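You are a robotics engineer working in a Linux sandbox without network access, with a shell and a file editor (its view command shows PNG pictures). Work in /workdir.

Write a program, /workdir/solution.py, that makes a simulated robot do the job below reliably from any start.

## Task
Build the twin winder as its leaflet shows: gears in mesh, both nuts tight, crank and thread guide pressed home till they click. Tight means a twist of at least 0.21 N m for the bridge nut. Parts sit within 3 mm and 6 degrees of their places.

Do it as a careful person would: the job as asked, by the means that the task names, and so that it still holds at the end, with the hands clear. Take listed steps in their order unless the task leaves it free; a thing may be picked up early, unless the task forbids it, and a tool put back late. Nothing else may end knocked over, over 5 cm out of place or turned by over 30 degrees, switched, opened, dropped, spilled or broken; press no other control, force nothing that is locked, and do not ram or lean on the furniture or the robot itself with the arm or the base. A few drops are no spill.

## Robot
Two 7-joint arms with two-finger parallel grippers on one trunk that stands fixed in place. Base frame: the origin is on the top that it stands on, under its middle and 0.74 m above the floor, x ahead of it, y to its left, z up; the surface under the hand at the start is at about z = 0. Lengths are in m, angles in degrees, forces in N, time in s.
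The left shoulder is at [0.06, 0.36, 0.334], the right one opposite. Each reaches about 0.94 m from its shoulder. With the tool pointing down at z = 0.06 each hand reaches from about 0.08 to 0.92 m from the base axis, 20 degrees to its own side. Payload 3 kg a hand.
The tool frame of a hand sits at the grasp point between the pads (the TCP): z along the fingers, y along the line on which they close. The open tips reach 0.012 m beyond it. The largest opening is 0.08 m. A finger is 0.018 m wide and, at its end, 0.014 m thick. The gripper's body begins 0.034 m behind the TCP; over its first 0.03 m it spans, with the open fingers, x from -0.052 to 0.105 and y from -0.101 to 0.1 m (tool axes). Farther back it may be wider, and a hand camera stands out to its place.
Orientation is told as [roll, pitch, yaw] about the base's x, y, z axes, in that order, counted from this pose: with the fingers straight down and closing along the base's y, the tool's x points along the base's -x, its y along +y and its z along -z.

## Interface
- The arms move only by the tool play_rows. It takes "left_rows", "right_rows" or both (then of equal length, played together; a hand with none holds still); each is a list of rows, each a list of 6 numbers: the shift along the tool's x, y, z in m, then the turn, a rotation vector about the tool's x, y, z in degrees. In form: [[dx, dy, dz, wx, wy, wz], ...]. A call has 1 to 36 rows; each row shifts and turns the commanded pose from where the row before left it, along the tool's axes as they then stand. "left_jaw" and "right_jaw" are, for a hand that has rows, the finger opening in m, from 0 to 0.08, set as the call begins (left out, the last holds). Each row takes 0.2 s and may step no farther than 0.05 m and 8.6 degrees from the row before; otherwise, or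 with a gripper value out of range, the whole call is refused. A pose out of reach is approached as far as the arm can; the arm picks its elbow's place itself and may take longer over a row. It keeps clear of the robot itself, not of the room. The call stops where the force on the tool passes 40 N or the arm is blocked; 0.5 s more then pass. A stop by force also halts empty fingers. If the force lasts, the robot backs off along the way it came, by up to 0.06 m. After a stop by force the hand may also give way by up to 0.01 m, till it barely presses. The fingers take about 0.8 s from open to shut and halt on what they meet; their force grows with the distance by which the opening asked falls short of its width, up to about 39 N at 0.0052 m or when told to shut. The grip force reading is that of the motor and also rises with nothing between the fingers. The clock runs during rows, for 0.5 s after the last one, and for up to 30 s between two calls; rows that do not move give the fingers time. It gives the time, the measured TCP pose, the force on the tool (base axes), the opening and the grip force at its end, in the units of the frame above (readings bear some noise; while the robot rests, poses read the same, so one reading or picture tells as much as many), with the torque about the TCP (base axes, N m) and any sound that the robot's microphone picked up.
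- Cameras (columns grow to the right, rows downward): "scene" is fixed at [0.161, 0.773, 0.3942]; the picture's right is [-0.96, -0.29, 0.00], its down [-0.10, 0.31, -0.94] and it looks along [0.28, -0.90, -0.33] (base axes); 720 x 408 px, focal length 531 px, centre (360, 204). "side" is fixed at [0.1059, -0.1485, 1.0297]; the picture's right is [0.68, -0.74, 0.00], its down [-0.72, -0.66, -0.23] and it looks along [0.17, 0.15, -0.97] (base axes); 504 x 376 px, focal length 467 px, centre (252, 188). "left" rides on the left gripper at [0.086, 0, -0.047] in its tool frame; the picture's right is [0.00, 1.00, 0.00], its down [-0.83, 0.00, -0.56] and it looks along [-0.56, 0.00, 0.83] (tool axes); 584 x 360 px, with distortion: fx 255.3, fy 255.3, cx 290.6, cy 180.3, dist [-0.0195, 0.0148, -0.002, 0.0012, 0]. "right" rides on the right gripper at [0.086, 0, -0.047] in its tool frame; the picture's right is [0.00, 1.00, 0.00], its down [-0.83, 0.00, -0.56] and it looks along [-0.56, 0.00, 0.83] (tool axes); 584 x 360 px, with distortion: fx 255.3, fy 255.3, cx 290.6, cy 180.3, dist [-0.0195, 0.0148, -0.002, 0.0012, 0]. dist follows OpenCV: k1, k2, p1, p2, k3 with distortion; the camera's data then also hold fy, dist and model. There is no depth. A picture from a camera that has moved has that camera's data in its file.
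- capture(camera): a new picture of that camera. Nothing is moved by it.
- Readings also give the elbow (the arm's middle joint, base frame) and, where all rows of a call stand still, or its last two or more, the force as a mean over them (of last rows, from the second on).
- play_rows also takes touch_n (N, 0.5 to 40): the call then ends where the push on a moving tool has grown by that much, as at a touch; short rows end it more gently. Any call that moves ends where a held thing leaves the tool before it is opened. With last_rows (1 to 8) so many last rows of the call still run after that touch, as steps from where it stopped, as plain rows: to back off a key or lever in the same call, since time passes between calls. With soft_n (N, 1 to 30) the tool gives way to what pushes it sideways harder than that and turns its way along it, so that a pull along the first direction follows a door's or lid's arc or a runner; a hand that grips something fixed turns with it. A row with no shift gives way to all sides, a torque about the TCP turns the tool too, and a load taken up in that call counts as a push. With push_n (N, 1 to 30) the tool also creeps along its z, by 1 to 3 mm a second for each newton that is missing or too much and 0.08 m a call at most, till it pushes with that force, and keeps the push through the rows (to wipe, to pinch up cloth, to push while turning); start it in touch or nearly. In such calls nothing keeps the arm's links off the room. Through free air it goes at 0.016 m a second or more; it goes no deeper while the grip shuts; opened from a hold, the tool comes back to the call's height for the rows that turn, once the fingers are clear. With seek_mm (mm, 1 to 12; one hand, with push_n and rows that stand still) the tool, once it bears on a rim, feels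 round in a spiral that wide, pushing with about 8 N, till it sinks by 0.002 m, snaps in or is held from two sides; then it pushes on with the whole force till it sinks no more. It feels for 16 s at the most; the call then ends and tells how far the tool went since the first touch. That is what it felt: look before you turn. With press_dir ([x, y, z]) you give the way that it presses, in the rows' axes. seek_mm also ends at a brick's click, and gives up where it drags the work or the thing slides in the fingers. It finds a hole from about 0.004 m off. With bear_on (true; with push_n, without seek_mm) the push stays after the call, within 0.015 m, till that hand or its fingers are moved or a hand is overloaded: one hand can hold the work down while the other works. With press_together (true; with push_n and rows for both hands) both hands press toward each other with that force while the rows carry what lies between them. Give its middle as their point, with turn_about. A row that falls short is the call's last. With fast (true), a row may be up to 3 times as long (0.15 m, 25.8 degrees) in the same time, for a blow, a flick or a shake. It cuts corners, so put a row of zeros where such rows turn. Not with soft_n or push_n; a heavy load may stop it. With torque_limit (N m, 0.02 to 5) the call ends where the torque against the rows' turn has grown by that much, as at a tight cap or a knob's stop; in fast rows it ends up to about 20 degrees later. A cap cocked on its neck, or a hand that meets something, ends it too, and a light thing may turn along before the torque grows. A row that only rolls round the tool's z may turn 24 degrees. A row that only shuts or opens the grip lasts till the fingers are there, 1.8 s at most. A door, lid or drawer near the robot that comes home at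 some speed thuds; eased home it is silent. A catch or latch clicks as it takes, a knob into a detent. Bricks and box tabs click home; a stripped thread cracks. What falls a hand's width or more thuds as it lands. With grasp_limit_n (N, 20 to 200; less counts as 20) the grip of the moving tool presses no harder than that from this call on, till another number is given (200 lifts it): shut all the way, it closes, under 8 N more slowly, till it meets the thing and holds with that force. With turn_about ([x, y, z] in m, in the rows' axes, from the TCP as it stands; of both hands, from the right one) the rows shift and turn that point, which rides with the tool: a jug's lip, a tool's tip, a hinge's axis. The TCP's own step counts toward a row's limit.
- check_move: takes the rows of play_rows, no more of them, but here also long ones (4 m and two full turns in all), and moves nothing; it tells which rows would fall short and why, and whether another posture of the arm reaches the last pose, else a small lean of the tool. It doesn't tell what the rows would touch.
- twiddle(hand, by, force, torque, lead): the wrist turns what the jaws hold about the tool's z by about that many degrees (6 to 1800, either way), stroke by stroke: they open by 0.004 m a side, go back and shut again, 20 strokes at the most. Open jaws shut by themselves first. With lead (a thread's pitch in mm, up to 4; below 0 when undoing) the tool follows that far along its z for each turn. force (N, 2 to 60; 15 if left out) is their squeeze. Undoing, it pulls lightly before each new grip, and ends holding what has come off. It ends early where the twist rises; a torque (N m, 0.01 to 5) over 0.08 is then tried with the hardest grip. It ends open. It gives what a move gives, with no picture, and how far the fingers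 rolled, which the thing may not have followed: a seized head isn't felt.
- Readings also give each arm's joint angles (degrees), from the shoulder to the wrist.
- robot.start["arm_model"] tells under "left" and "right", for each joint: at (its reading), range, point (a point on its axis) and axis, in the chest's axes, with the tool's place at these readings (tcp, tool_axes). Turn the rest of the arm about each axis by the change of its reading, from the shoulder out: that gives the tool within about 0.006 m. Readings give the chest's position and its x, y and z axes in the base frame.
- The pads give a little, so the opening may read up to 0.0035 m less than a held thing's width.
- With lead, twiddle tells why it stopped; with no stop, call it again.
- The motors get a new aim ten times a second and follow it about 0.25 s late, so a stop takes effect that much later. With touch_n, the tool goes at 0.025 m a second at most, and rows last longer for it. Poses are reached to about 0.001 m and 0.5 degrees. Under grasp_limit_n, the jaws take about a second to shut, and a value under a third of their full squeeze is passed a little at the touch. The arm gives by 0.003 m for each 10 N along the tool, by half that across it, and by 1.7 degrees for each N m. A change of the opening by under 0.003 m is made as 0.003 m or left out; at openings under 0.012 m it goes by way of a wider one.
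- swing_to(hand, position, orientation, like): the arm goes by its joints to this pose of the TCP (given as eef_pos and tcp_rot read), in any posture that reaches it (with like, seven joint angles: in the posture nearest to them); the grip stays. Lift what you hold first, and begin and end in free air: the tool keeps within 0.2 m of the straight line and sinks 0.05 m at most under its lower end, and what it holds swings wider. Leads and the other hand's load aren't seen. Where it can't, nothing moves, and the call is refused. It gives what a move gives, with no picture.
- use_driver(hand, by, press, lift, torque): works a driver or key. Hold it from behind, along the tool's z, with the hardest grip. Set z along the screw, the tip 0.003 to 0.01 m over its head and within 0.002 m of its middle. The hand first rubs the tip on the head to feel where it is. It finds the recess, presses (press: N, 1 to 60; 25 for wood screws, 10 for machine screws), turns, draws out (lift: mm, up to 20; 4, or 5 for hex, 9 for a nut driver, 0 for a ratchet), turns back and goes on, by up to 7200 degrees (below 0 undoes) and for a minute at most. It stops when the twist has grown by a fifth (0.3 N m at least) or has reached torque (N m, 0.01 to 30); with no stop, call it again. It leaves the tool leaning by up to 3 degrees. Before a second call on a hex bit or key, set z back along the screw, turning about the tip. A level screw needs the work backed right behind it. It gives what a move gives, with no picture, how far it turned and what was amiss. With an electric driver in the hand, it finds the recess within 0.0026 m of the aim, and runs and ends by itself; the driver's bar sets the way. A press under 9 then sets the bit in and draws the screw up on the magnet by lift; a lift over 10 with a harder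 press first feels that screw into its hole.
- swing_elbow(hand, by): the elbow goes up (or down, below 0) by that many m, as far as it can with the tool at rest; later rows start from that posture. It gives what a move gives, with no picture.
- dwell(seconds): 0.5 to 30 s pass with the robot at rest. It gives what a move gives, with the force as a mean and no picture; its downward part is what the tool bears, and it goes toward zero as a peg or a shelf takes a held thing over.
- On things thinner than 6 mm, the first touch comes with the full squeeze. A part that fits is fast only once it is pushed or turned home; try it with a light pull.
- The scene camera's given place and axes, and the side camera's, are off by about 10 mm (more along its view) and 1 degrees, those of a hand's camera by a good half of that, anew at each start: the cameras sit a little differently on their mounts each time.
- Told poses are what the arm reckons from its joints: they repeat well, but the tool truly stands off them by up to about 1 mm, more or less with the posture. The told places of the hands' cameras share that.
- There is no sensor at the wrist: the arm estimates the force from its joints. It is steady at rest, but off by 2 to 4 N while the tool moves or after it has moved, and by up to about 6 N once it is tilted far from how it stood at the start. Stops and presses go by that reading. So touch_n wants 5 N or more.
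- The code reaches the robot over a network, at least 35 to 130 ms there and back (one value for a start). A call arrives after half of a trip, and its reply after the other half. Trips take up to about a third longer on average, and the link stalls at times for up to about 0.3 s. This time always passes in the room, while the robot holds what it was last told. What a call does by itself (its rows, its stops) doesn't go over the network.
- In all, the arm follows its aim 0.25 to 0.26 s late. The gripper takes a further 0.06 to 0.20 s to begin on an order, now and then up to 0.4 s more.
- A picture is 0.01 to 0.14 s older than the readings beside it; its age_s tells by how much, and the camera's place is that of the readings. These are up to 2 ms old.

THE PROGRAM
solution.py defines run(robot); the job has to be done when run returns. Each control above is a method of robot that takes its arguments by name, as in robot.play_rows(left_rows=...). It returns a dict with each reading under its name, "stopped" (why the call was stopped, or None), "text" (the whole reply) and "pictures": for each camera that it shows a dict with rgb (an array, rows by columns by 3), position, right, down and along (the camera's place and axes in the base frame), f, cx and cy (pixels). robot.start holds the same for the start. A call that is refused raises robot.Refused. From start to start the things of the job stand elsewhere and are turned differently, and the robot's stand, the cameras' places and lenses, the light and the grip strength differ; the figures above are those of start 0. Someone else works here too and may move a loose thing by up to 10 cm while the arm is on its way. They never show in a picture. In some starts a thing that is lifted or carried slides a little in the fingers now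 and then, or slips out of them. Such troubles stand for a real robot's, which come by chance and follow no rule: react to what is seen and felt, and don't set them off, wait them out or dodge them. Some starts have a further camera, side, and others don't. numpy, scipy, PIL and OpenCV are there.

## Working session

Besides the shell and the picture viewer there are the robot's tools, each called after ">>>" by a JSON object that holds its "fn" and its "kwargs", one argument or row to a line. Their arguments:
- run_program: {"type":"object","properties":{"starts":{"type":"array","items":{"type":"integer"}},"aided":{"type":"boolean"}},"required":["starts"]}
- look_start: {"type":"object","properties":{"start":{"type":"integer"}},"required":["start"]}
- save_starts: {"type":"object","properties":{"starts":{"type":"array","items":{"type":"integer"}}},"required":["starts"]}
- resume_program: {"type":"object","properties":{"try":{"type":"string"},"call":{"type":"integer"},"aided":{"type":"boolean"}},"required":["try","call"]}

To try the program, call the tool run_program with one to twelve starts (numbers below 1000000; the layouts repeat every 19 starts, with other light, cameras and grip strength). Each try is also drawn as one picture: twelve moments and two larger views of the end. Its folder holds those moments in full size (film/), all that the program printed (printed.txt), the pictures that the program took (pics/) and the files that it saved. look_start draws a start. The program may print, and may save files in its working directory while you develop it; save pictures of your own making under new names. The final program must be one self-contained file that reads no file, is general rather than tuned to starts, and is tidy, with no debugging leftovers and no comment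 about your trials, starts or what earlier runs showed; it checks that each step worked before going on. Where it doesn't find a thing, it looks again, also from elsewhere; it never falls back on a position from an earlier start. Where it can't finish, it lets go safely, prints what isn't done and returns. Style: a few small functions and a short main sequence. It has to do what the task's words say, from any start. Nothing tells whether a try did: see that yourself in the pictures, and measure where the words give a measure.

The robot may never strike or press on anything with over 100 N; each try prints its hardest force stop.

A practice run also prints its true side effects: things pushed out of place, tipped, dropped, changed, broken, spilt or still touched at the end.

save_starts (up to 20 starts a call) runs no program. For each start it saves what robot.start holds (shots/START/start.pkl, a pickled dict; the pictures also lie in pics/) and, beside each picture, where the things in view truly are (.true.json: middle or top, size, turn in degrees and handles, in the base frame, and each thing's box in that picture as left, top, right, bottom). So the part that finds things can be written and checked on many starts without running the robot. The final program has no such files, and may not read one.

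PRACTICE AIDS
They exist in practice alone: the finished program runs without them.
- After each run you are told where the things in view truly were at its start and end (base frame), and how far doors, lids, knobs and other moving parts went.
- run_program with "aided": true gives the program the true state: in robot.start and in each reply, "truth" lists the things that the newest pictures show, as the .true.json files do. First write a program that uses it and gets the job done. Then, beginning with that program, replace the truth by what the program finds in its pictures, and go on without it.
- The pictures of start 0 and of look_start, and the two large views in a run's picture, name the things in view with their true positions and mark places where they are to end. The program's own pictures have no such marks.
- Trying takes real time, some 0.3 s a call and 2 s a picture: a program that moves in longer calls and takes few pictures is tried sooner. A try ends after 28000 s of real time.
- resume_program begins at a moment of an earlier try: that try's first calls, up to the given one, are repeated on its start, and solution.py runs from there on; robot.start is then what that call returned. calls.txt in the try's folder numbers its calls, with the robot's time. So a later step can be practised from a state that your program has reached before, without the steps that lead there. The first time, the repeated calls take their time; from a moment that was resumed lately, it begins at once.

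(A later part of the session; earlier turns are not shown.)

```bash
cd /workdir && cat src/j_plan.py src/k_hold.py
```

```text
# ---------------------------------------------------------------- choosing how to hold a part and where to take it

HOVER, STANDOFF = 175, 38
# How far the pads may lie above a hold, beside it and askew: in a firm grip, and in one just fit to shift a part.
FIRM = ((0, 0, 0), (2.7, 0, 0), (5, 0, 0), (6.5, 0, 0))
SCANT = tuple(itertools.product((1, 5, 8.5, 11.5), (0, -5, 5, -10, 10), (0, -7, 7)))
# Frames whose y axes are the ways in which the fingers may close on a part.
ROUND = [turn(z=spin) for spin in range(0, 360, 15)]
ENDS = [turn(x=90), turn(x=-90)]
ALONG_X = [turn(z=90), turn(z=-90)]
# Where a part can be held: the pads' middle, the width there and the ways to close. The first is best to seat it.
HOLDS = {"bush": [(0, 0, 18, 16, ROUND), (0, 0, 0, 16, ROUND), (0, 0, 9, 18, ENDS)],
         "big gear": [(0, 0, 49, 8, ROUND), (0, 0, 62, 8, ROUND), (0, 0, 20, 61, ROUND), (0, 0, 3, 8, ROUND)],
         "spindle gear": [(0, 0, 36, 15, ROUND), (0, 0, 48, 8, ROUND), (0, 0, 15, 26, ROUND), (0, 0, 3, 8, ROUND)],
         "idler gear": [(0, 0, 36, 15, ROUND), (0, 0, 49, 8, ROUND), (0, 0, 19, 38, ROUND), (0, 0, 3, 8, ROUND)],
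         "spacer": [(0, 0, 27, 18, ROUND), (0, 0, 5, 18, ROUND), (0, 0, 16, 32, ENDS)],
         "bar": [(0, y, 7, 32, [turn(y=roll) @ way for roll in (0, -13, 13, -17, 17, -22, 22) for way in ALONG_X])
                 for y in (-20, 20, -10, 10, -30, 30, 0)],
         "nut": [(0, 0, 13, 29.4, ROUND), (0, 0, 5, 29.4, ROUND), (0, 0, 7, 14, ENDS)],
         "guide": [(0, 0, 43.5, 18, ROUND), (0, 0, 53, 18, ROUND), (0, 0, 17, 10, ROUND), (0, 0, 1, 10, ROUND),
                   (0, 0, 26.5, 53, ENDS)],
         "crank": [(0, 0, 10.5, 20, ROUND), (13.7, 0, 11, 47.3, ALONG_X), (30, 0, 21, 14.6, ROUND),
                   (31, 0, 13.5, 27, ENDS), (0, 0, 5.5, 11, ENDS)],
         **{f"{colour} reel": [(0, 0, 38, 31, ROUND), (0, 0, 10, 31, ROUND), (0, 0, 24, 48, ENDS)] for colour in COLOURS},
         **{f"{colour} bobbin": [(0, 0, 11, 25, ROUND), (0, 0, 2, 25, ROUND), (0, 0, 6.5, 13, ENDS)] for colour in COLOURS}}


@dataclass(eq=False)
class Grasp:
    """The tool's pose in the part's frame, the width held, the opening to come in with and the hold's rank."""
    tool: np.ndarray
    width: float
    opening: float = 0.0
    cost: float = 0.0
    rank: int = 0

    def alike(self, part):
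        """A key shared by the grasps that differ only by a turn of a round part."""
        return (self.width, *self.tool[2].round(1)) if part.shape.period < 90 else self


def hovering(tools):
    tools = tools.copy()
    tools[..., 2, 3] = np.maximum(tools[..., 2, 3], HOVER)
    return tools


def spun(pose, period=15.0):
    """The pose, turned all the way round the vertical through it."""
    pivot = shift(*pose[:3, 3])
    return np.array([pivot @ turn(z=spin) for spin in np.arange(0, 359, period)]) @ inv(pivot) @ pose


def slant_cost(tools):
    return ((180 - tilt_of(tools)) / 35) ** 2 + (3 * tools[..., 2, 1]) ** 2


def tightness(bench, tools, opening, *but):
    """How awkward it is for the hand to be at each of the poses, for lack of room."""
    room, raised = clearance(hand_at(np.r_[tools, shift(z=5) @ tools], opening),
                             bench.things(*but) + bench.furniture(), 6.0).reshape(2, -1)
    return np.where(np.minimum(room, raised) > 0.8, (6 - raised) ** 2 / 10, np.inf)


def strain(bench, arm, tools, standoff=0):
    """How awkward it is for the arm to come down to each of the poses, and its postures above them."""
    paths = np.stack([hovering(tools @ shift(z=-standoff)), tools], 1)
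    return bench.postures(arm, paths, arm.other.rest(tools[0]))


def bite(shape, grips, width):
    """The area over which the shape meets the pad that has less of it."""
    pads = [flat_grid(4)[:, [0, 2, 1]] * 2 + [0, side * (width / 2 - 2), 3] for side in (1, -1)]
    return 4 * np.min([(shape.distance(apply(grips, pad)) < 0).sum(1) for pad in pads], 0)


def grips_on(part, pose, hold, count=500, offsets=FIRM):
    """The best ways to take that hold of the part from above while it has this pose, and their costs."""
    (*point, width, ways), up = hold, pose[2, :3]
    ways = turn(z=np.degrees(np.arctan2(up[1], up[0])) * (ways is ROUND)) @ ways
    turns = np.vstack([ways @ turn(y=lean) @ FLIP @ shift(z=-3) for lean in np.arange(-180, 180, 7.5)])
    turns = turns[(tilt_of(pose @ turns) > 125) & (slant_cost(pose @ turns) < 3.5)]
    grips = np.vstack([shift(*point + rise * up) @ turns @ shift(aside) @ turn(x=skew) for rise, aside, skew in offsets])
    area = bite(part.shape, grips, width)
    off = np.repeat(norm(offsets, axis=1), len(turns))
    costs = np.minimum((off / 5.5) ** 4, off / 2) + (35 / (area + 1)) ** 2 + slant_cost(pose @ grips)
    costs[(area < 24) | (clearance(hand_at(grips, width + 5), [(part.shape, np.eye(4))], 1.0) < 0.5)] = np.inf
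    order = np.argsort(costs)[:min(np.isfinite(costs).sum(), count)]
    return grips[order], costs[order]


def grasps_of(bench, part, count, offsets=FIRM):
    """Those of the best so many grasps of each hold for which there is room round the part."""
    for rank, hold in enumerate(HOLDS[part.kind]):
        grips, costs = grips_on(part, part.pose, hold, count, offsets)
        for at in range(0, len(grips), 100):
            some, width = slice(at, at + 100), hold[3]
            poses = part.pose @ np.r_[grips[some], grips[some] @ shift(z=-STANDOFF)]
            wide, narrow = (tightness(bench, poses, width + spare, part).reshape(2, -1).max(0) + costs[some] + 7 / spare
                            for spare in (14, 7))
            yield from (Grasp(grip, width, width + (14 if a < b else 7), min(a, b), rank)
                        for grip, a, b in zip(grips[some], wide, narrow) if b < np.inf)


class Landing:
    """Setting a part down in one of some poses, which differ by level shifts and turns only."""

    def __init__(self, bench, part, poses, costs=0.0, on_seat=False):
        self.bench, self.part, self.poses, self.costs, self.on_seat = bench, part, poses, costs, on_seat
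        self.known = {}

    def rough_cost(self, grasp):
        slant = slant_cost(self.poses[0] @ grasp.tool)
        return 4 * slant + 1.5 * min(grasp.rank, 2) ** 2 if self.on_seat else slant + 14

    def cost(self, arm, grasp):
        key = arm, grasp.alike(self.part) if self.on_seat else grasp
            self.known[key] = self.plan(arm, grasp)[0]

    def plan(self, arm, grasp):
        """The cost of the best pose for the part so held, that pose and the arm's posture above it."""
        tools = self.poses @ grasp.tool
        costs = self.costs + tightness(self.bench, shift(z=1) @ tools, grasp.width + 7, self.part)
        room = clearance([(self.part.shape, shift(z=4) @ self.poses)], [] if self.on_seat else self.bench.things(self.part))
        free = np.flatnonzero((costs < np.inf) & (room > 2))
        if not len(free):
            return np.inf, None, None
        strains, joints = strain(self.bench, arm, tools[free])
        best = np.argmin(costs[free] + strains)
        return costs[free[best]] + strains[best], self.poses[free[best]], joints[best]


class Handover:
    """Passing a part to the other hand, which takes it from the top for a landing."""

    def __init__(self, landing):
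        self.landing, self.part, self.known = landing, landing.part, {}
        hold = HOLDS[self.part.kind][0]
        self.grips, costs = grips_on(self.part, landing.poses[0], hold)
        self.takes = [Grasp(grip, hold[3], hold[3] + 10, cost) for grip, cost in zip(self.grips, costs)]
        self.costs = costs + [landing.rough_cost(take) for take in self.takes]

    def rough_cost(self, grasp):
        """The giving hand has to leave the top free."""
        top = inv(grasp.tool) @ self.grips[0]
        return 2 + 20 * max(0, top[2, 2] - 0.2) + 0.3 * max(0, 22 - norm(top[:3, 3]))

    def cost(self, arm, grasp):
        key = arm, grasp.alike(self.part)
            self.known[key] = min([cost for cost, _ in self.choices(arm, grasp, 2)], default=np.inf)

    def choices(self, arm, grasp, count):
        """The best grasps for the other hand, after their costs."""
        path = np.vstack([self.grips @ shift(z=-back) for back in (0, 25)])
        giver = hand_at(grasp.tool, grasp.width + 7) + hand_at(grasp.tool @ shift(z=-20), grasp.width + 7)
        room = clearance(hand_at(path, self.takes[0].opening), giver, 9.0).reshape(2, -1).min(0)
        room = np.minimum(room, clearance(hand_at(self.grips, self.takes[0].width)[1:], giver, 9.0))
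        costs = np.where(room > 3, self.costs + (9 - room) ** 2 / 20, np.inf)
        return [(costs[i] + self.landing.cost(arm.other, self.takes[i]), self.takes[i])
                for i in np.argsort(costs)[:count] if costs[i] < np.inf]

    def plan(self, arm, grasp):
        """The cost of the best meeting, the other hand's grasp, and both arms' postures before it closes in."""
        meetings = [(cost + effort, take, *postures) for cost, take in self.choices(arm, grasp, 8)
                    for effort, *postures in [plan_meeting(self.landing.bench, arm, grasp.tool, take.tool)]]
        return min(meetings, key=first, default=(np.inf, None, None, None))


def plan_meeting(bench, arm, giving, taking):
    """How awkward it is for the hands to meet over the plate, each from its own side, and the arms' postures."""
    across = unit(taking[:3, 2] - giving[:3, 2]) * arm.outward
    between = shift(*giving[:3, 3])
    between[:3, :3] = Rotation.align_vectors([across], [[0, 1, 0]])[0].as_matrix()
    poses = np.array([shift(bench.plate[0, 3], 0, 215) @ turn(z=yaw) @ turn(y=roll) @ inv(between)
                      for yaw in (0, -25, 25) for roll in range(0, 360, 20)])
    standing = [*bench.furniture(), (TABLE, shift(z=PARTS_TOP))]
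    poses = poses[clearance(hand_at(poses @ giving, 60) + hand_at(poses @ taking, 60), standing, 20.0) >= 20]
    if not len(poses):
        return np.inf, None, None
    paths = poses[:, None] @ taking @ [shift(z=-2 * STANDOFF), np.eye(4)]
    (mine, joints), (theirs, other_joints) = (bench.postures(hand, path, hand.other.rest())
                                              for hand, path in ((arm, poses[:, None] @ giving), (arm.other, paths)))
    closest, _ = arm.other.chain.solve(paths[:, 1], other_joints, 6)
    costs = np.where(arm.chain.shared_room(joints, arm.other.chain, closest) > 3, mine + theirs, np.inf)
    return costs.min(), joints[costs.argmin()], other_joints[costs.argmin()]


def seat_landings(bench, part, seat):
    """The part on its seat, in all the ways that look the same."""
    ends = [np.eye(4)] + part.shape.reversible * [shift(*part.shape.middle) @ FLIP @ shift(*-part.shape.middle)]
    return [Landing(bench, part, spun(seat, part.shape.period or 15) @ end, on_seat=True) for end in ends]


def mat_landings(bench, part, pose):
    """The part, resting as in this pose, on the roomiest spot of the mat on either side of the plate."""
    resting = shift(*-middle_of(part.shape, pose)[:2], MAT_TOP - apply(pose, part.shape.rims[:, :3])[:, 2].min()) @ pose
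    for side in (1, -1):
        spots = apply(bench.plate, np.array([(x, side * y, 22) for x in range(-110, 100, 15) for y in range(0, 320, 15)]))
        room = np.min([shape.distance(apply(inv(at), spots)) for shape, at in bench.things(part)[1:]], 0)
        spot = spots[np.argmax(np.minimum(room, 70) - abs(spots[:, 1]) / 50 - abs(spots[:, 0] - 330) / 8)]
        poses = spun(shift(*spot[:2])) @ resting
        yield Landing(bench, part, poses, 8.0 * (norm((poses - pose)[:, :3, 2:] * [100, 1], axis=(1, 2)) < 70))


def repetition(part, arm, grasp):
    """The cost of taking hold much as in a try that came to nothing."""
    ways = [inv(tool) @ part.pose @ grasp.tool for hand, tool in part.tried if hand is arm]
    return sum(max(0, 4 - norm(rotvec(way)) / 15) for way in ways if norm(way[:3, 3]) < 20)


def best_pick(bench, part, goals, count, offsets=FIRM):
    """The cost, arm, grasp and first posture of the best way to bring the part to one of the goals, and that goal."""
    options = sorted(((grasp.cost + goal.rough_cost(grasp), grasp, goal)
                      for grasp in grasps_of(bench, part, count, offsets) for goal in goals), key=first)
    best, efforts = (45,), {}
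    while options and options[0][0] + 1 < best[0]:
        batch, options = options[:40], options[40:]
        if new := [grasp for _, grasp, _ in batch if grasp not in efforts]:
            tools = part.pose @ np.array([grasp.tool for grasp in new])
            efforts.update(zip(new, zip(*(zip(*strain(bench, arm, tools, STANDOFF)) for arm in bench.arms))))
        plans = [(cost + effort + 0.5 * arm.parked() + repetition(part, arm, grasp), arm, grasp, joints, goal)
                 for cost, grasp, goal in batch for arm, (effort, joints) in zip(bench.arms, efforts[grasp])]
        for cost, arm, grasp, joints, goal in sorted(plans, key=first):
            if cost + 0.3 < best[0] and len(goal.known) < count / 10:
                best = min(best, (cost + goal.cost(arm, grasp), arm, grasp, joints, goal), key=first)
    return best


def plan_pick(bench, part, seat):
    """The next move: of the part to its seat or to a handier place, or else of a neighbour out of its way."""
    wanted, landings = part, seat_landings(bench, part, seat)
    goals = [*landings, *map(Handover, landings), *mat_landings(bench, part, part.pose)]
    cost, *plan = best_pick(bench, part, goals, 400)
    if cost > 8:
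        cost, *plan = best_pick(bench, part, goals, 1500)
    loose = [(norm((other.pose - part.pose)[:3, 3]), other) for other in bench.parts if not other.fitted and other.pose is not None]
    for distance, other in sorted(loose, key=first):
        if not plan and distance < 100:
            goals = [*mat_landings(bench, other, other.pose)]
            part, (cost, *plan) = other, best_pick(bench, other, goals, *((1000, FIRM) if distance else (10000, SCANT)))
    if not plan:
        wanted.lose(wanted.pose)
        raise Setback(f"the {wanted.kind} is out of reach")
    best=(cost,*plan); log("plan", part.kind, part.pose[:3,3].round(), int(tilt_of(part.pose)), 'air' if isinstance(best[4], Handover) else 'seat' if best[4].on_seat else 'mat', 0, round(best[0], 1), best[1].side, 'slant', int(180-tilt_of(part.pose@best[2].tool)), int(180-tilt_of(getattr(best[4],'landing',best[4]).poses[0]@best[2].tool)), 'at', best[2].tool[:3,3].round(), int(best[2].opening), best[3].astype(int))
    return part, *plan

# ---------------------------------------------------------------- getting a part into the hand


def locate(bench, part, views):
    """Refines the part's pose in new views, and forgets it if they don't show the part there."""
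    screens = bench.around(part.pose[:3, 3], 120, part)
    guesses = [part.pose, best_shift(part.shape, part.pose, views, 1.5 * flat_grid(7), screens)]
    score, pose = max((settle(part.shape, guess, views, screens) for guess in guesses), key=first)
    log("  locate", round(score, 2), middle_of(part.shape, pose) - middle_of(part.shape, part.pose), rotvec(inv(part.pose) @ pose))
    shot(bench, views[-1], [(part.shape, pose)], screens)
    lenient = len(part.tried) > 2 or any(arm.load for arm in bench.arms)
    part.last_seen, part.pose = part.pose, pose if score > (0.35 if lenient else 0.5) else None
    if part.pose is None:
        raise Setback(f"the {part.kind} is not where it was")


def check_hold(arm):
    part = arm.load
    if arm.gap < 2.5:
        arm.load = None
        part.lose(arm.tool)
    if arm.gap < arm.grasp.width - 4.5:
        raise Setback(f"the {part.kind} has slipped")


def take(bench, arm, part, grasp, views=()):
    """From some way off: looks, comes in and closes the fingers on the part."""
    views = [*views, bench.view(arm)]
    arm.move(part.pose @ grasp.tool @ shift(z=-STANDOFF), jaw=grasp.opening)
    locate(bench, part, [*views, bench.view(arm)])
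    tool = part.pose @ grasp.tool
    if norm(rotvec(inv(arm.tool) @ tool)) > 25:
        raise Setback(f"the {part.kind} lies another way round")
    if clearance(hand_at(tool[None], grasp.opening), bench.things(part) + hand_at(arm.other.tool, arm.other.gap))[0] < -1.5:
        raise Setback(f"there is no room for the fingers at the {part.kind}")
    arm.move(tool @ shift(z=8 - STANDOFF), tool, step=5, touch_n=9)
    if norm((arm.tool - tool)[:3, 3]) > 3:
        part.pose = None
        raise Setback(f"the fingers did not get round the {part.kind}")
    arm.move(arm.aim, jaw=0, wait=2)
    if not -4.5 < arm.gap - grasp.width < 4.5:
        arm.move(arm.aim, jaw=grasp.opening, wait=2)
        part.lose(tool)
        raise Setback(f"the fingers did not close on the {part.kind}")
    arm.load, arm.grasp, arm.in_hand = part, grasp, inv(arm.tool) @ part.pose


def withdraw(arm):
    back = arm.tool @ shift(z=-55)
    arm.move(back, hovering(back), step=20)


def release(arm):
    arm.load = None
    arm.move(arm.aim, jaw=arm.grasp.width + 7)
    withdraw(arm)


def sight_load(arm, view):
    """Learns how the part sits in the fingers. One view tells its height poorly, so small changes of that are ignored."""
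    def slid(x, _=None):
        return arm.tool @ nudge(x) @ arm.in_hand

    def sunk(depth):
        start = np.r_[-depth * arm.tool[2, :3], 0, 0, 0]
        x = start + fit(shape, [view], lambda x, _: slid(start + x), [3, 3, 3, 1, 3, 3], [6, 4, 3, 2, 2])
        return likeness(shape, slid(x), [view]) - 0.05 * (depth > 0), x

    shape = arm.load.shape
    keep(arm, view)
    _, found = max(map(sunk, (0, 3, 6)), key=first)
    log("  free", found)
    if abs(found[2]) < 1.8:
        found = fit(shape, [view], slid, [3, 3, 0.1, 0.5, 2, 3], [3, 2, 2], start=found)
    arm.in_hand = nudge(found) @ arm.in_hand
    log("  hand", found, round(likeness(shape, arm.tool @ arm.in_hand, [view]), 2))


def hand_over(bench, giver, handover):
    part, taker = giver.load, giver.other
    sight_load(giver, bench.view(giver))
    cost, grasp, giving, taking = handover.plan(giver, Grasp(inv(giver.in_hand), giver.grasp.width))
    if cost == np.inf:
        raise Setback(f"the {part.kind} cannot be handed over")
    bench.travel(giver, giving)
    check_hold(giver)
    part.pose = giver.tool @ giver.in_hand
    bench.travel(taker, taking)
    take(bench, taker, part, grasp, [bench.view(giver)])
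    release(giver)
    bench.park(giver)
    part.pose = None


def carry(bench, arm, landing):
    """Takes the load to above the landing, and tells the pose that it is to have there."""
    cost, pose, joints = landing.plan(arm, arm.grasp)
    if cost == np.inf:
        raise Setback(f"there is no room to set the {arm.load.kind} down")
    bench.send(arm, joints, pose)
    return pose


def set_down(bench, arm, landing):
    part = arm.load
    tool = carry(bench, arm, landing) @ inv(arm.in_hand)
    arm.move(shift(z=45) @ tool)
    arm.move(shift(z=-5) @ tool, step=3, touch_n=5)
    if (arm.tool - tool)[2, 3] > 25:
        raise Setback(f"the {part.kind} did not get down to the mat")
    part.lose(arm.tool)
    release(arm)
    recognise(bench, look_round(bench, part.last_seen[:3, 3]))


def pick(bench, part, seat):
    """Gets the part, or what is in its way, into a hand. Tells which arm has it and for what landing."""
    part, arm, grasp, joints, goal = plan_pick(bench, part, seat)
    part.tried.append((arm, part.pose @ grasp.tool))
    bench.send(arm, joints, part.pose)
    take(bench, arm, part, grasp)
    part.pose = None
    arm.move(hovering(arm.aim), step=20)
    check_hold(arm)
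    if isinstance(goal, Handover):
        hand_over(bench, arm, goal)
        return arm.other, goal.landing
    return arm, goal


def recover(bench):
    """Brings the hands clear and lays down what they hold."""
    for arm in sorted(bench.arms, key=lambda arm: arm.load is not None):
        if arm.load:
            arm.load.pose = None
            arm.move(hovering(arm.tool), step=10)
            upright, as_held = (min(mat_landings(bench, arm.load, pose), key=lambda landing: landing.cost(arm, arm.grasp))
                                for pose in (np.eye(4), FLIP @ inv(arm.grasp.tool)))
            set_down(bench, arm, upright if upright.cost(arm, arm.grasp) < np.inf else as_held)
        elif arm.tool[2, 3] < HOVER - 10 or norm((arm.tool - arm.other.tool)[:3, 3]) < 100:
            withdraw(arm)
```

```bash
cd /workdir && cat src/l_seat.py src/m_main.py harness.py; cat lg; cat sm; cat ins
```

```text
# ---------------------------------------------------------------- putting a part in its place

NUT_TORQUE = 0.26
# Where to aim in one try after another: across the hand camera's view and along it, where it judges less well.
AIMS = np.array(sorted(flat_grid(3)[:, :2], key=lambda aim: norm(aim * [1.9, 1])))[:15] * [0.7, 0.85] - [0, 0.3]


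def sight_plate(bench, view, screens=()):
    """The plate's pose as this view has it."""
    def moved(x, _=None):
        return bench.plate @ shift(*x[:2]) @ turn(z=x[2])

    found = fit(PLATE, [view], moved, [2, 2, 0.5], [5, 3, 2, 2], [*bench.things()[3:], *screens])
    log("  plate", found)
    return moved(found)


def enter(bench, arm, place, aside):
    """Lowers the load onto its mate, aiming that far aside, till it bears. Tells the tool's pose when it is home."""
    part, entry = arm.load, arm.load.fit.entry
    check_hold(arm)
    arm.move(shift(z=entry + 12) @ bench.plate @ place @ inv(arm.in_hand), wait=1)
    check_hold(arm)
    view = bench.view(arm)
    sight_load(arm, view)
    plate = sight_plate(bench, view, [(part.shape, arm.tool @ arm.in_hand)])
    shot(bench, view, [(part.shape, arm.tool @ arm.in_hand), (PLATE, plate)])
    home = shift(*turn(z=yaw_of(view.pose))[:2, :2] @ aside) @ plate @ place @ inv(arm.in_hand)
    log("  want", (inv(arm.told_error) @ home)[:3, 3])
    arm.move(arm.lag() @ shift(z=entry + 5) @ home, step=2.5)
    arm.move(*(arm.lag() @ shift(z=height) @ home for height in (entry + 2.5, -4)), step=2.5, touch_n=6)
    log("  height", round((arm.tool - home)[2, 3], 1))
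    check_hold(arm)
    if norm((arm.tool - home)[:2, 3]) > 3.5:
        raise Setback(f"the {part.kind} has come down beside its place")
    return home


def work_down(arm, home):
    """Twists the load under a push till it is home. A wheel that stands on its neighbour's teeth is turned first."""
    way = arm.load.fit
    for teeth in (0.3, -0.6, 0.85, -0.4):
        if "gear" in arm.load.kind and 5 < (arm.tool - home)[2, 3] < 10:
            turned = arm.turned(teeth * arm.load.shape.period)
            arm.move(shift(z=2) @ arm.tool, shift(z=2) @ turned, step=2.5)
            arm.move(shift(z=-12) @ turned, step=2.5, touch_n=6); log("  height", round((arm.tool - home)[2, 3], 1))
    for push in sorted({min(8, way.push), way.push}):
        deep_enough = way.entry / 2 if way.press and push > 8 else 1 + 2 * way.clicks
        if push and deep_enough < (arm.tool - home)[2, 3] < way.entry - 1.5:
            arm.move(*(arm.turned(way.twist * side) for side in (1, -1, 1, -1, 0)), step=2, wait=3, push_n=push)
            log("  height", round((arm.tool - home)[2, 3], 1))


def insert(bench, arm, landing):
    """Puts the load in; what is pressed later need only be started."""
    part, seat = arm.load, carry(bench, arm, landing)
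    for aside in AIMS:
        home = enter(bench, arm, inv(bench.plate) @ seat, aside)
        work_down(arm, home)
        check_hold(arm)
        height = (arm.tool - home)[2, 3]
        if height < (part.fit.entry - 2 if part.fit.press else 2.5):
            part.pose = shift(z=max(0, height)) @ seat @ turn(z=yaw_of(inv(seat) @ arm.tool @ arm.in_hand))
            return
    raise Setback(f"the {part.kind} does not go in")


def height_over(part, seat):
    """How high the part stands over its seat; endless unless it is on its mate."""
    offset = middle_of(part.shape, part.pose) - middle_of(part.shape, seat)
    return offset[2] if norm(offset[:2]) < 2.5 and abs(part.pose[2, 2]) > 0.99 else np.inf


def come_over(bench, tool, opening):
    """Brings a hand to a little above this pose, turned as suits it. Tells the arm and the turned pose."""
    tools = spun(tool)
    cramped = tightness(bench, shift(z=4) @ tools, opening + 3)
    cost, arm, tool, joints = min(((cost + effort + 2 * arm.parked(), arm, tool, joints) for arm in bench.arms
                                   for cost, tool, effort, joints in zip(cramped, tools, *strain(bench, arm, tools))), key=first)
    if cost == np.inf:
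        raise Setback("neither hand gets over the place")
    bench.send(arm, joints, tool)
    arm.move(shift(z=14) @ tool, jaw=opening)
    return arm, tool


def press(bench, part, seat):
    """Presses on the part with the fingertips, harder if need be, and tells whether it is home."""
    height = height_over(part, seat)
    arm, tool = come_over(bench, seat @ shift(z=part.fit.face + height + 12) @ FLIP, part.fit.gap)
    for force in (part.fit.press, part.fit.press + 7):
        arm.move(shift(z=-height - 18) @ tool, step=1.3, touch_n=force)
        log("  pressed", round((arm.tool - tool)[2, 3] + height, 1), arm.heard)
        home = abs((arm.tool - tool)[2, 3] + height) < 2.6 and (not part.fit.clicks or bench.clicked())
        if home:
            break
        arm.move(shift(z=6) @ arm.tool)
    withdraw(arm)
    return home


def tighten(bench, seat):
    """Runs the nut down till the twist has twice told that it is tight, then adds a slow stroke in the hardest grip."""
    def set_true():
        return tool @ turn(z=yaw_of(inv(tool) @ arm.tool))

    arm, tool = come_over(bench, seat @ shift(z=21) @ FLIP, 42)
    stops = 0
    for _ in range(14):
        arm.move(set_true(), step=3, touch_n=9, jaw=42)
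        arm.read(arm.robot.twiddle(hand=arm.side, by=480, force=40, lead=1.25, torque=NUT_TORQUE))
        stops += "torque asked" in str(arm.reply["stopped"])
        if stops == 2:
            arm.move(set_true() @ shift(z=3) @ turn(z=-60), step=4, jaw=38)
            arm.move(arm.aim, jaw=0, wait=2)
            arm.move(arm.aim @ turn(z=60), step=1)
            arm.move(arm.aim, jaw=38, wait=2)
            break
    withdraw(arm)
    return stops == 2


def on_mate(part, seat, views, screens):
    """The likeliest pose of the part on the way up from its seat."""
    return best_shift(part.shape, seat, views, np.arange(0, part.fit.entry, 0.5)[:, None] * [0, 0, 1], screens)


def is_seen_home(bench, part):
    views, screens = [bench.view(min(bench.arms, key=Arm.parked))], bench.things(part)
    pose = on_mate(part, part.pose, views, screens)
    log("  seated", round(likeness(part.shape, pose, views, screens), 2), (pose - part.pose)[2, 3])
    return (pose - part.pose)[2, 3] < 4.5 and likeness(part.shape, pose, views, screens) > 0.3

# ---------------------------------------------------------------- the job


def search_views(bench, part):
    """Sets of views: round where the part was last seen, and then of everything."""
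    if part.last_seen is not None:
        yield look_round(bench, (*part.last_seen[:2, 3], MAT_TOP))
    views = look_round(bench, bench.plate[:3, 3])
    for arm in sorted(bench.arms, key=Arm.parked):
        bench.park(arm.other)
        views += tour(bench, arm)
    yield views


def search(bench, part, seat):
    """Finds a lost part, which may also have come to rest on its mate."""
    for views in search_views(bench, part):
        close, screens = closest_views(views, seat[:3, 3], 6), bench.things()
        score, pose = settle(part.shape, on_mate(part, seat, close, screens), close, screens)
        log("on mate", round(score, 2), (pose - seat)[:3, 3], len(close))
        part.pose = pose if score > 0.5 and len(close) > 2 else None
        recognise(bench, views)
        if part.pose is not None:
            log("found", part.kind, P(part.pose), getattr(part, "score", 0))
            return
    raise Setback(f"the {part.kind} is not to be seen")


def seat_for(bench, part):
    """The part's place; a wheel is turned so that its teeth fall between those of the one before."""
    wheels = [other for other in bench.parts if other.fitted and "gear" in other.kind]
    if not wheels or "gear" not in part.kind:
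        return bench.plate @ part.place
    teeth = (yaw_of(inv(bench.plate) @ wheels[-1].pose) - 90) / wheels[-1].shape.period
    return bench.plate @ part.place @ turn(z=part.shape.period * (0.5 - teeth) - 90)


def advance(bench, part, seat):
    """One go at the part. Tells whether it is home."""
    if part.pose is None:
        search(bench, part, seat)
    if height_over(part, seat) > (part.fit.entry - 2 if part.fit.press else 2.5):
        arm, landing = pick(bench, part, seat)
        if not landing.on_seat:
            set_down(bench, arm, landing)
            return False
        insert(bench, arm, landing)
        release(arm)
    tight = part.kind != "nut" or tighten(bench, seat)
    if tight and (press(bench, part, seat) if part.fit.press else is_seen_home(bench, part)):
        part.pose = shift(z=-height_over(part, seat)) @ part.pose
        return True
    part.lose(seat)
    raise Setback(f"the {part.kind} is not home")


def install(bench, part):
    seat = seat_for(bench, part)
    bench.arms[0].heard = bench.arms[1].heard = ""
    for _ in range(8):
        try:
            recover(bench)
            part.fitted = advance(bench, part, seat)
        except Setback as setback:
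            print(f"Setback: {setback}."); log("SETBACK", setback)
        if part.fitted:
            checkpoint(bench, part.kind)
            return
        if sum(arm.knocks for arm in bench.arms) > 2:
            break
    raise Setback(f"the {part.kind} could not be fitted")


def run(robot):
    bench = Bench(robot)
    try:
        survey(bench)
        for part in bench.parts:
            install(bench, part)
        print("The winder is built.")
    except (Setback, robot.Refused) as trouble:
        print(f"Stopped: {trouble}. Not done:", ", ".join(part.kind for part in bench.parts if not part.fitted))
    with contextlib.suppress(Setback, robot.Refused):
        recover(bench)
        for arm in bench.arms:
            bench.park(arm)
"dev only: logging robot proxy, checkpoints, survey cache"
from dv import *
import os,re
T0=time.time()
def short(t):
    for a,b in ((r'; the commanded pose[^|]*',''),(r'stops so far[^|]*',''),(r'the force on the tool changed by as much as was asked','touch'),(r'stopped in row (\d+) \((left|right) hand\)',r'STOP \1'),(r'the (left|right) tool went since the first touch','went')): t=re.sub(a,b,t)
    return t
class Proxy:
    def __init__(s,r): s._r=r; s.start=r.start; s.Refused=r.Refused; s.n=0; s.quiet=False
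    def __getattr__(s,k):
        f=getattr(s._r,k)
        def g(**a):
            s.n+=1
            try: r=f(**a)
            except s.Refused as e: log(f'    #{s.n} {k} REFUSED',e); s.n-=1; raise
            if k=='capture': log(f'    #{s.n} capture',a['camera']); return r
            h=a.get('hand') or ('left' if 'left_rows' in a else 'right')
            o={x:(round(y,4) if isinstance(y,float) else y) for x,y in a.items() if x not in('hand','position','orientation','like','press_dir',h+'_rows')}
            extra=short(' | '.join(l for l in r['text'].split('\n') if not re.match(r'(time|left_|right_|chest |(left|right) joints allow)',l)))
            log(f"    #{s.n} t{r['time']} w{time.time()-T0:.0f} {k[:5]} {h[0]}",o or '',np.multiply(r[h+'_eef_pos'],1000),'F',r[h+'_force'],'gap',round(r[h+'_finger_gap']*1000,1),extra[:400],*([r[h+'_joint angles'][6]] if k=='twiddle' else []))
            if k=='swing_to' and abs(np.subtract(r[h+'_joint angles'],a['like'])).max()>15: log('    posture differs',np.round(a['like']),r[h+'_joint angles'])
            return r
        return g
def startno(): return int(re.search(r'start(\d+)',os.getcwd()).group(1))
def state(b):
    return dict(model=b.robot.start['arm_model'],plate=b.plate,n=b.robot.n,
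      parts=[{k:v for k,v in vars(p).items() if k not in('shape','tried','place')} for p in b.parts],
      arms=[{k:(b.parts.index(v) if k=='load' and v else v) for k,v in vars(a).items() if k not in('robot','other','chain','reply')} for a in b.arms])
def restore(b,s,full=True):
    b.plate=s['plate']
    for p,d in zip(b.parts,s['parts']): vars(p).update(d); p.shape=SHAPES[p.kind]; p.fit=FITS[p.kind]
    for a,d in zip(b.arms,s['arms']):
        if full:
            vars(a).update(d); a.load=None if d['load'] is None else b.parts[d['load']]
        else: a.mount_error,a.palette,a.told_error=d['mount_error'],d['palette'],d['told_error']; a.read(a.reply)
def checkpoint(b,name=''):
    pickle.dump(state(b),open(f'ck_{b.robot.n}.pkl','wb')); log('== CHECKPOINT',b.robot.n,name)
import dv; dv.checkpoint=checkpoint
def begin(robot,resume=None):
    r=Proxy(robot)
    if resume:
        s=pickle.load(open(f'/workdir/runs/{resume[0]}/ck_{resume[1]}.pkl','rb'))
        base=pickle.load(open('/workdir/cache/start%d.pkl'%startno(),'rb'))
        r.start={**base,**{k:v for k,v in robot.start.items()}}; r.n=s['n']; b=Bench(r); restore(b,s); return b
    os.makedirs('/workdir/cache',exist_ok=True)
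    pickle.dump({k:v for k,v in robot.start.items() if k!='pictures'},open('/workdir/cache/start%d.pkl'%startno(),'wb'))
    b=Bench(r); f='/workdir/cache/survey%d.pkl'%startno()
    if os.path.exists(f): restore(b,pickle.load(open(f,'rb')),False)
    else:
        V=survey(b); pickle.dump(state(b),open(f,'wb'))
        pickle.dump({a.side:(a.mount_error,b.plate,[dict(rgb=x.rgb,lens=x.lens,told=a.told_error@x.told,screens=[p for s,p in x.screens if s is not LEAFLET]) for x in V if x.palette is a.palette]) for a in b.arms},open('survey.pkl','wb'))
        for a in b.arms: log('mount',P(a.mount_error),a.told_error[:3,3])
        log('plate',P(b.plate))
    for p in b.parts: log('part',p.kind,None if p.pose is None else P(p.pose),round(getattr(p,'score',0),2))
    return b
#!/bin/bash
# lg start [run] : log without captures
d=$(ls -d /workdir/runs/${2:-*}_start$1 | tail -1); echo $d; grep -v " capture " $d/log.txt | tr -s ' ' | tr -d "'"
#!/bin/bash
# summary of a run number
for d in /workdir/runs/$1_start*; do echo "## $d $(grep -c CHECKPOINT $d/log.txt) parts, $(grep -o ' w[0-9]* ' $d/log.txt | tail -1) $(tail -1 $d/printed.txt | cut -c1-200)"; grep -n "SETBACK\|^found\|REFUSED\|by rows\|out of reach\|40 N\|^part.*None\|^part.* 0\.[0-5]" $d/log.txt | grep -v "part.*\] 0\.[6-9]\|part bar.*\] 0$" | tr -s ' ' | tr -d "'" | sed 's/it found no way.*//; s/F \[.*gap/gap/; s/(the readings.*//; s/hand out of reach, approached as far as the arm can//' | cut -c1-170; done
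#!/usr/bin/env python3
import sys,re,glob,numpy as np
for d in sorted(glob.glob(f'/workdir/runs/{sys.argv[1]}_start*')):
    L=[l for l in open(d+'/log.txt') if ' capture ' not in l]; kind=''; out=[]
    V=lambda l:np.array(re.search(r'\[([^\]]*)\]',l)[1].split(),float)
    for i,l in enumerate(L):
        if l.startswith('plan'): kind=l[5:l.index('[')].split()[-1]+('/'+re.search(r'slant \d+ (\d+)',l)[1])
        if l.startswith('  want'):
            hs=[];j=i+1;e=None
            while j<len(L) and ('height' in L[j] or 'push_n' in L[j] or 'touch_n' in L[j] or not hs):
                if 'height' in L[j]: hs.append(L[j].split()[1])
                if 'seek_mm' in L[j]: hs.append('S'+str((V(L[j])-V(l))[:2].round(1)))
                if 'touch_n' in L[j] and e is None: e=(V(L[j])-V(l))[:2]
                j+=1
            if len(sys.argv)>2 or any('S' in h for h in hs) or (hs and float(hs[-1])>2 and 'nut' not in kind): out.append(f"{kind} e{np.linalg.norm(e):.1f} {' '.join(hs)}")
    print(d[14:],'; '.join(out))
```

```bash
cd /workdir && for s in 39 40 46 47 49; do echo "## $s"; ./lg $s 034 | grep -B2 "passed its limit" | cut -c1-260 | head -24; done
```

```text
## 39
 #331 t818.7 w2052 twidd l {by: 480, force: 40, lead: 1.25, torque: 0.26} [267.4 31. 85.4] F [-0.2, 2.6, -0.6] gap 45.0 fingers rolled: 229.0 | strokes: 4 | stopped: the twist at the wrist rose to the torque asked for -41.5
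 #332 t820.0 w2053 play_ l {touch_n: 9, left_jaw: 0.042} [268.5 30. 85. ] F [-0.9, 2.7, 0.2] gap 42.1 
 #333 t821.1 w2057 twidd l {by: 480, force: 40, lead: 1.25, torque: 0.26} [267.2 30.5 85.3] F [-1.8, 2.9, 1.8] gap 28.1 | stopped: the force on the tool passed its limit at 49 N (the readings are from after the stop)| fingers rolled: 0.0 | strokes: 0 -40.7
 #334 t822.4 w2060 play_ l {touch_n: 9, left_jaw: 0.042} [268.1 30.4 85. ] F [0.0, 1.9, -0.4] gap 42.1 
 #335 t823.3 w2064 twidd l {by: 480, force: 40, lead: 1.25, torque: 0.26} [267.3 30.7 85.2] F [-0.2, 2.7, -0.2] gap 28.1 | stopped: the force on the tool passed its limit at 40 N (the readings are from after the stop)| fingers rolled: 0.0 | strokes: 0 -40.9
 #336 t824.6 w2068 play_ l {touch_n: 9, left_jaw: 0.042} [268.1 29.6 85. ] F [0.6, 2.3, -0.4] gap 42.1 
 #337 t825.7 w2072 twidd l {by: 480, force: 40, lead: 1.25, torque: 0.26} [267.2 30.2 85.2] F [0.6, 2.6, -0.2] gap 28.1 | stopped: the force on the tool passed its limit at 45 N (the readings are from after the stop)| fingers rolled: 0.0 | strokes: 0 -40.9
 #338 t827.0 w2075 play_ l {touch_n: 9, left_jaw: 0.042} [267.9 30.1 85.1] F [0.4, 1.9, -0.3] gap 42.1 
 #339 t827.9 w2079 twidd l {by: 480, force: 40, lead: 1.25, torque: 0.26} [267.3 30.3 85.1] F [0.0, 2.4, 0.5] gap 28.1 | stopped: the force on the tool passed its limit at 40 N (the readings are from after the stop)| fingers rolled: 0.0 | strokes: 0 -41.1
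 #340 t829.2 w2083 play_ l {touch_n: 9, left_jaw: 0.042} [268. 30.3 85.2] F [0.0, 1.2, -0.9] gap 42.1 
 #341 t830.4 w2086 twidd l {by: 480, force: 40, lead: 1.25, torque: 0.26} [266.9 30.7 85.2] F [0.3, 1.2, -0.6] gap 28.1 | stopped: the force on the tool passed its limit at 46 N (the readings are from after the stop)| fingers rolled: 0.0 | strokes: 0 -41.3
 #342 t831.6 w2090 play_ l {touch_n: 9, left_jaw: 0.042} [267.9 29.6 85. ] F [0.8, 1.1, -0.7] gap 42.1 
 #343 t832.8 w2094 twidd l {by: 480, force: 40, lead: 1.25, torque: 0.26} [266.9 30.3 85.1] F [0.4, 1.2, -0.7] gap 28.1 | stopped: the force on the tool passed its limit at 82 N (the readings are from after the stop)| fingers rolled: 0.0 | strokes: 0 -41.4
 #344 t834.1 w2097 play_ l {touch_n: 9, left_jaw: 0.042} [267.9 29.9 85.1] F [-0.5, 1.1, -0.1] gap 42.1 
 #345 t835.1 w2101 twidd l {by: 480, force: 40, lead: 1.25, torque: 0.26} [266.7 30.4 85.4] F [0.2, 1.8, -0.7] gap 28.1 | stopped: the force on the tool passed its limit at 40 N (the readings are from after the stop)| fingers rolled: 0.0 | strokes: 0 -40.7
## 40
 #89 t182.3 w667 swing r [317. -69.8 174.5] F [1.0, 0.5, -0.1] gap 22.9 
 #90 t185.2 w671 play_ r {right_jaw: 0.0} [318.2 -69.7 60.5] F [1.3, 0.5, -0.8] gap 0.0 
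 #91 t189.4 w687 play_ r {touch_n: 28} [317.9 -69. 45.5] F [1.8, 0.5, 1.3] gap 0.0 | STOP 18: the force on the tool passed its limit at 78 N (the readings are from after the stop)
## 46
 #447 t985.5 w2119 twidd l {by: 480, force: 40, lead: 1.25, torque: 0.26} [317.2 79.8 85.7] F [2.7, -0.8, -0.5] gap 45.2 fingers rolled: 245.0 | strokes: 4 | stopped: the twist at the wrist rose to the torque asked for -59.8
 #448 t986.2 w2119 play_ l {touch_n: 9, left_jaw: 0.042} [319. 80.2 86.5] F [2.5, 0.0, 0.2] gap 42.1 
 #449 t987.2 w2123 twidd l {by: 480, force: 40, lead: 1.25, torque: 0.26} [317.9 81.2 85.7] F [1.4, -0.1, -0.8] gap 28.1 | stopped: the force on the tool passed its limit at 61 N (the readings are from after the stop)| fingers rolled: 0.0 | strokes: 0 -58.7
 #450 t988.5 w2126 play_ l {touch_n: 9, left_jaw: 0.042} [318.3 79.6 85.5] F [2.5, -0.6, -0.7] gap 42.1 
 #451 t989.5 w2130 twidd l {by: 480, force: 40, lead: 1.25, torque: 0.26} [317.4 80. 85.7] F [1.0, 0.4, 3.0] gap 28.1 | stopped: the force on the tool passed its limit at 60 N (the readings are from after the stop)| fingers rolled: 0.0 | strokes: 0 -58.5
 #452 t990.8 w2133 play_ l {touch_n: 9, left_jaw: 0.042} [318.4 79.5 85.6] F [2.4, -0.4, -0.6] gap 42.1 
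 #453 t991.8 w2136 twidd l {by: 480, force: 40, lead: 1.25, torque: 0.26} [317.2 79.9 85.6] F [1.5, -0.9, -0.6] gap 28.1 | stopped: the force on the tool passed its limit at 58 N (the readings are from after the stop)| fingers rolled: 0.0 | strokes: 0 -58.5
 #454 t993.0 w2139 play_ l {touch_n: 9, left_jaw: 0.042} [318.2 79.4 85.6] F [1.1, -1.1, -0.3] gap 42.1 
 #455 t994.0 w2143 twidd l {by: 480, force: 40, lead: 1.25, torque: 0.26} [317.6 80.8 85.4] F [-0.1, -0.8, 0.9] gap 28.1 | stopped: the force on the tool passed its limit at 57 N (the readings are from after the stop)| fingers rolled: 0.0 | strokes: 0 -58.7
## 47
 #89 t172.5 w520 swing r [317.6 -70.6 174.8] F [-1.6, 0.9, -2.4] gap 22.5 
 #90 t175.3 w522 play_ r {right_jaw: 0.0} [317.5 -70.2 59.7] F [-0.9, -1.5, 0.9] gap 0.0 
 #91 t179.2 w535 play_ r {touch_n: 28} [317.9 -70.4 45.3] F [-0.8, -0.5, 0.6] gap 0.3 | STOP 17: the force on the tool passed its limit at 48 N (the readings are from after the stop)
## 49
 #416 t969.8 w2127 twidd l {by: 480, force: 40, lead: 1.25, torque: 0.26} [267.4 30.5 85.5] F [-0.1, 0.0, 0.5] gap 45.2 fingers rolled: 246.0 | strokes: 4 | stopped: the twist at the wrist rose to the torque asked for -94.3
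 #417 t971.0 w2128 play_ l {touch_n: 9, left_jaw: 0.042} [267.4 29.7 85.2] F [-0.4, 0.4, 0.5] gap 42.3 
 #418 t972.1 w2132 twidd l {by: 480, force: 40, lead: 1.25, torque: 0.26} [267.2 30.6 85.3] F [-1.3, 1.3, 3.2] gap 28.3 | stopped: the force on the tool passed its limit at 50 N (the readings are from after the stop)| fingers rolled: 0.0 | strokes: 0 -94.3
```

```bash
cd /workdir && ./lg 42 034 | awk '/CHECKPOINT/{n++} n>=13' | cut -c1-200 | head -90
```

```text
== CHECKPOINT 390 nut
plan guide [ 311. -356. 18.] 87 air 0 6.6 left slant 4 82 at [-6. 0. 18.] 24 [ 37 64 55 62 -45 74 -85]
 #391 t1071.3 w2846 swing r [-345.2 -523.2 230.9] F [1.4, -1.5, 1.1] gap 14.8 
 #392 t1074.5 w2849 swing l [ 330.3 -353.3 174.8] F [2.5, 0.8, 0.6] gap 13.4 
 #394 t1077.3 w2851 play_ l {left_jaw: 0.024} [ 330.7 -352.6 61.1] F [2.5, 1.5, 1.7] gap 24.4 
 locate 0.61 [ 0.06 -0.08 -0.26] [0.48 1.04 0. ]
 #396 t1079.6 w2853 play_ l {touch_n: 9} [ 328. -352.8 22.7] F [0.6, 0.8, 1.5] gap 24.4 
 #397 t1081.0 w2857 play_ l {left_jaw: 0.0} [ 328.2 -352.7 24. ] F [0.4, 0.7, 1.5] gap 8.7 
 #398 t1083.1 w2860 play_ l [ 328.1 -352.7 174. ] F [2.1, 2.4, -0.5] gap 8.7 
 free [-0.85 -0.3 0.33 0. 0.38 -0.23]
 hand [-0.65 -0.28 0. -0. 0.04 -0.34] 0.47
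 #400 t1086.7 w2866 swing l [ 285.3 -161.9 158.2] F [1.6, 1.8, 1.2] gap 8.7 
 #401 t1089.8 w2869 swing l [340. 0.6 214.7] F [2.3, -1.6, 2.3] gap 8.7 
 #402 t1093.9 w2873 swing r [ 266.2 -708.7 216.6] F [0.1, 0.3, 2.3] gap 14.8 
 #403 t1097.3 w2877 swing r [395. -79. 261.2] F [1.5, -0.7, 2.8] gap 14.8 
 #406 t1099.0 w2880 play_ r {right_jaw: 0.028} [373.6 -51.8 245.4] F [0.1, -0.3, 2.2] gap 27.7 
 locate 0.55 [ 0.37 -0.43 -0.01] [-0.11 -0.95 0. ]
 #408 t1102.2 w2884 play_ r {touch_n: 9} [354.5 -23.6 230.9] F [0.4, -1.2, 2.4] gap 27.7 
 #409 t1103.6 w2885 play_ r {right_jaw: 0.0} [354.6 -23.6 230.7] F [-0.8, -1.0, 3.1] gap 16.8 
 #410 t1105.1 w2887 play_ l {left_jaw: 0.017} [339.7 -0. 214.7] F [2.8, -1.4, 2.6] gap 16.8 
 #411 t1106.4 w2889 play_ l [369.4 40.7 236.3] F [2.6, -2.0, 4.2] gap 16.8 
 #412 t1109.2 w2893 swing l [459. 442.7 206.3] F [2.4, 0.5, 1.9] gap 16.8 
 #413 t1111.4 w2896 swing l [209.3 770.2 231.5] F [2.2, 0.4, 1.6] gap 16.8 
 #414 t1114.3 w2900 swing r [378.5 56. 175. ] F [-0.6, -1.3, -0.2] gap 16.8 
 #415 t1117.0 w2903 play_ r [378.2 55.2 85.9] F [1.9, 1.1, 2.1] gap 16.8 
 free [ 0.57 -0.14 0.13 0.33 0.62 0.79]
 hand [ 1.05 -0.2 0. 0.11 0.1 1.03] 0.46
 plate [-0.46 0.79 -0.13]
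 want [378.34 56.48 64.57]
 #417 t1118.4 w2906 play_ r [378. 56. 78.1] F [1.2, -1.6, -0.7] gap 16.8 
 #418 t1119.8 w2910 play_ r {touch_n: 6} [378.8 56.7 73.9] F [-0.4, -0.3, 0.2] gap 16.8 STOP 4: touch
 height 9.3
 #419 t1121.0 w2912 play_ r [378. 55.8 85.6] F [1.7, 0.3, -1.0] gap 16.8 
 free [ 0.62 0.45 -0.45 0.32 0.21 0.79]
 hand [0.25 0.26 0. 0.06 0.09 0.6 ] 0.5
 plate [-0.83 0.85 -0.13]
 want [378.91 57.14 64.51]
 #421 t1122.2 w2914 play_ r [378.8 57.1 78.4] F [0.6, 0.7, 0.5] gap 16.8 
 #422 t1123.6 w2918 play_ r {touch_n: 6} [379.3 57.7 74.1] F [1.3, -0.5, 1.4] gap 16.8 STOP 4: touch
 height 9.6
 #423 t1124.7 w2920 play_ r [378.6 55.7 85.6] F [1.1, -0.6, -2.1] gap 16.8 
 free [ 0.67 0.04 -0.71 0.25 0.62 0.59]
 hand [-0.05 -0.11 -0. 0.05 0.57 0.43] 0.51
 plate [-0.58 0.73 -0.09]
 want [377.8 55.88 64.52]
 #425 t1126.0 w2922 play_ r [378.3 55.1 78.6] F [0.6, 1.3, 0.4] gap 16.8 
 #426 t1127.7 w2926 play_ r {touch_n: 6} [377.1 56. 74. ] F [1.7, 0.9, 1.6] gap 16.8 STOP 5: touch
 height 9.5
 #427 t1128.8 w2928 play_ r [379.5 56.1 84.9] F [0.2, 0.4, 0.3] gap 16.8 
 free [ 0.48 0.36 -0.84 0.24 -0.23 0.57]
 hand [-0.23 0.22 -0. 0.04 0.05 0.35] 0.46
 plate [-0.78 0.83 -0.14]
 want [378.76 55.76 64.57]
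 #429 t1130.2 w2930 play_ r [378.8 55.6 78.6] F [0.1, -0.3, 1.0] gap 16.8 
 #430 t1131.8 w2934 play_ r {touch_n: 6} [378.5 56.2 74.1] F [1.6, -0.7, 2.8] gap 16.8 STOP 6: touch
 height 9.5
 #431 t1133.0 w2936 play_ r [378. 54.5 84.8] F [-0.2, -2.0, -0.5] gap 16.8 
 free [ 0.6 0.43 -1.09 0.16 0.64 0.38]
 hand [-0.34 0.3 -0. 0.03 0.58 0.26] 0.49
 plate [-0.94 0.98 -0.13]
 want [377.58 56.44 64.65]
 #433 t1134.3 w2938 play_ r [378.5 57.2 79.2] F [1.0, 0.1, -0.5] gap 16.8 
 #434 t1136.1 w2942 play_ r {touch_n: 6} [377.7 56.1 73.9] F [1.6, -1.2, 0.9] gap 16.8 STOP 5: touch
 height 9.3
 #435 t1137.2 w2945 play_ r [378.3 55.4 85.3] F [1.2, 1.6, -0.5] gap 16.8 
 free [ 1.14 -0.15 -0.57 0.18 0.35 0.39]
 hand [ 0.46 -0.22 -0. 0.05 0.51 0.4 ] 0.35
 plate [-0.82 0.61 -0.12]
 want [379.49 57.32 64.54]
 #437 t1138.5 w2947 play_ r [379.3 56.5 79.1] F [0.9, -2.1, 0.8] gap 16.8 
 #438 t1140.2 w2951 play_ r {touch_n: 6} [379.4 57.5 73.8] F [0.6, 0.0, 0.3] gap 16.8 STOP 6: touch
 height 9.3
 #439 t1141.4 w2953 play_ r [379.3 55.5 85.8] F [1.5, -0.4, -2.4] gap 16.8 
 free [ 0.72 0.38 -0.75 0.09 0.08 0.2 ]
 hand [ 0.05 0.37 -0. 0.03 0.15 0.24] 0.39
 plate [-0.75 0.74 -0.09]
 want [377.51 54.77 64.53]
 #441 t1142.9 w2956 play_ r [376.7 55.4 78.5] F [-0.3, 0.3, 0.4] gap 16.8 
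 #442 t1144.5 w2960 play_ r {touch_n: 6} [377.9 54.3 73.6] F [-0.3, 0.5, -0.3] gap 16.8 STOP 6: touch
 height 9.1
 #443 t1145.7 w2962 play_ r [378.4 54.8 85.6] F [2.5, 0.8, -0.4] gap 16.8 
 free [ 0.81 -0.26 -0.96 0.08 0.73 0.15]
 hand [-0.17 -0.29 -0. 0.02 0.5 0.19] 0.45
 plate [-0.53 0.72 -0.09]
 want [379.64 56.22 64.57]
 #445 t1147.0 w2964 play_ r [379.4 56.6 78.4] F [-0.8, -1.7, 1.5] gap 16.8 
 #446 t1148.5 w2968 play_ r {touch_n: 6} [380.6 56.5 73.7] F [1.2, -1.2, 2.7] gap 16.8 STOP 5: touch
 height 9.1
 #447 t1149.7 w2970 play_ r [378.4 55.5 85.5] F [-0.3, -2.0, -0.4] gap 16.8 
 free [ 0.75 0.04 -0.8 -0.02 0.1 -0.03]
```

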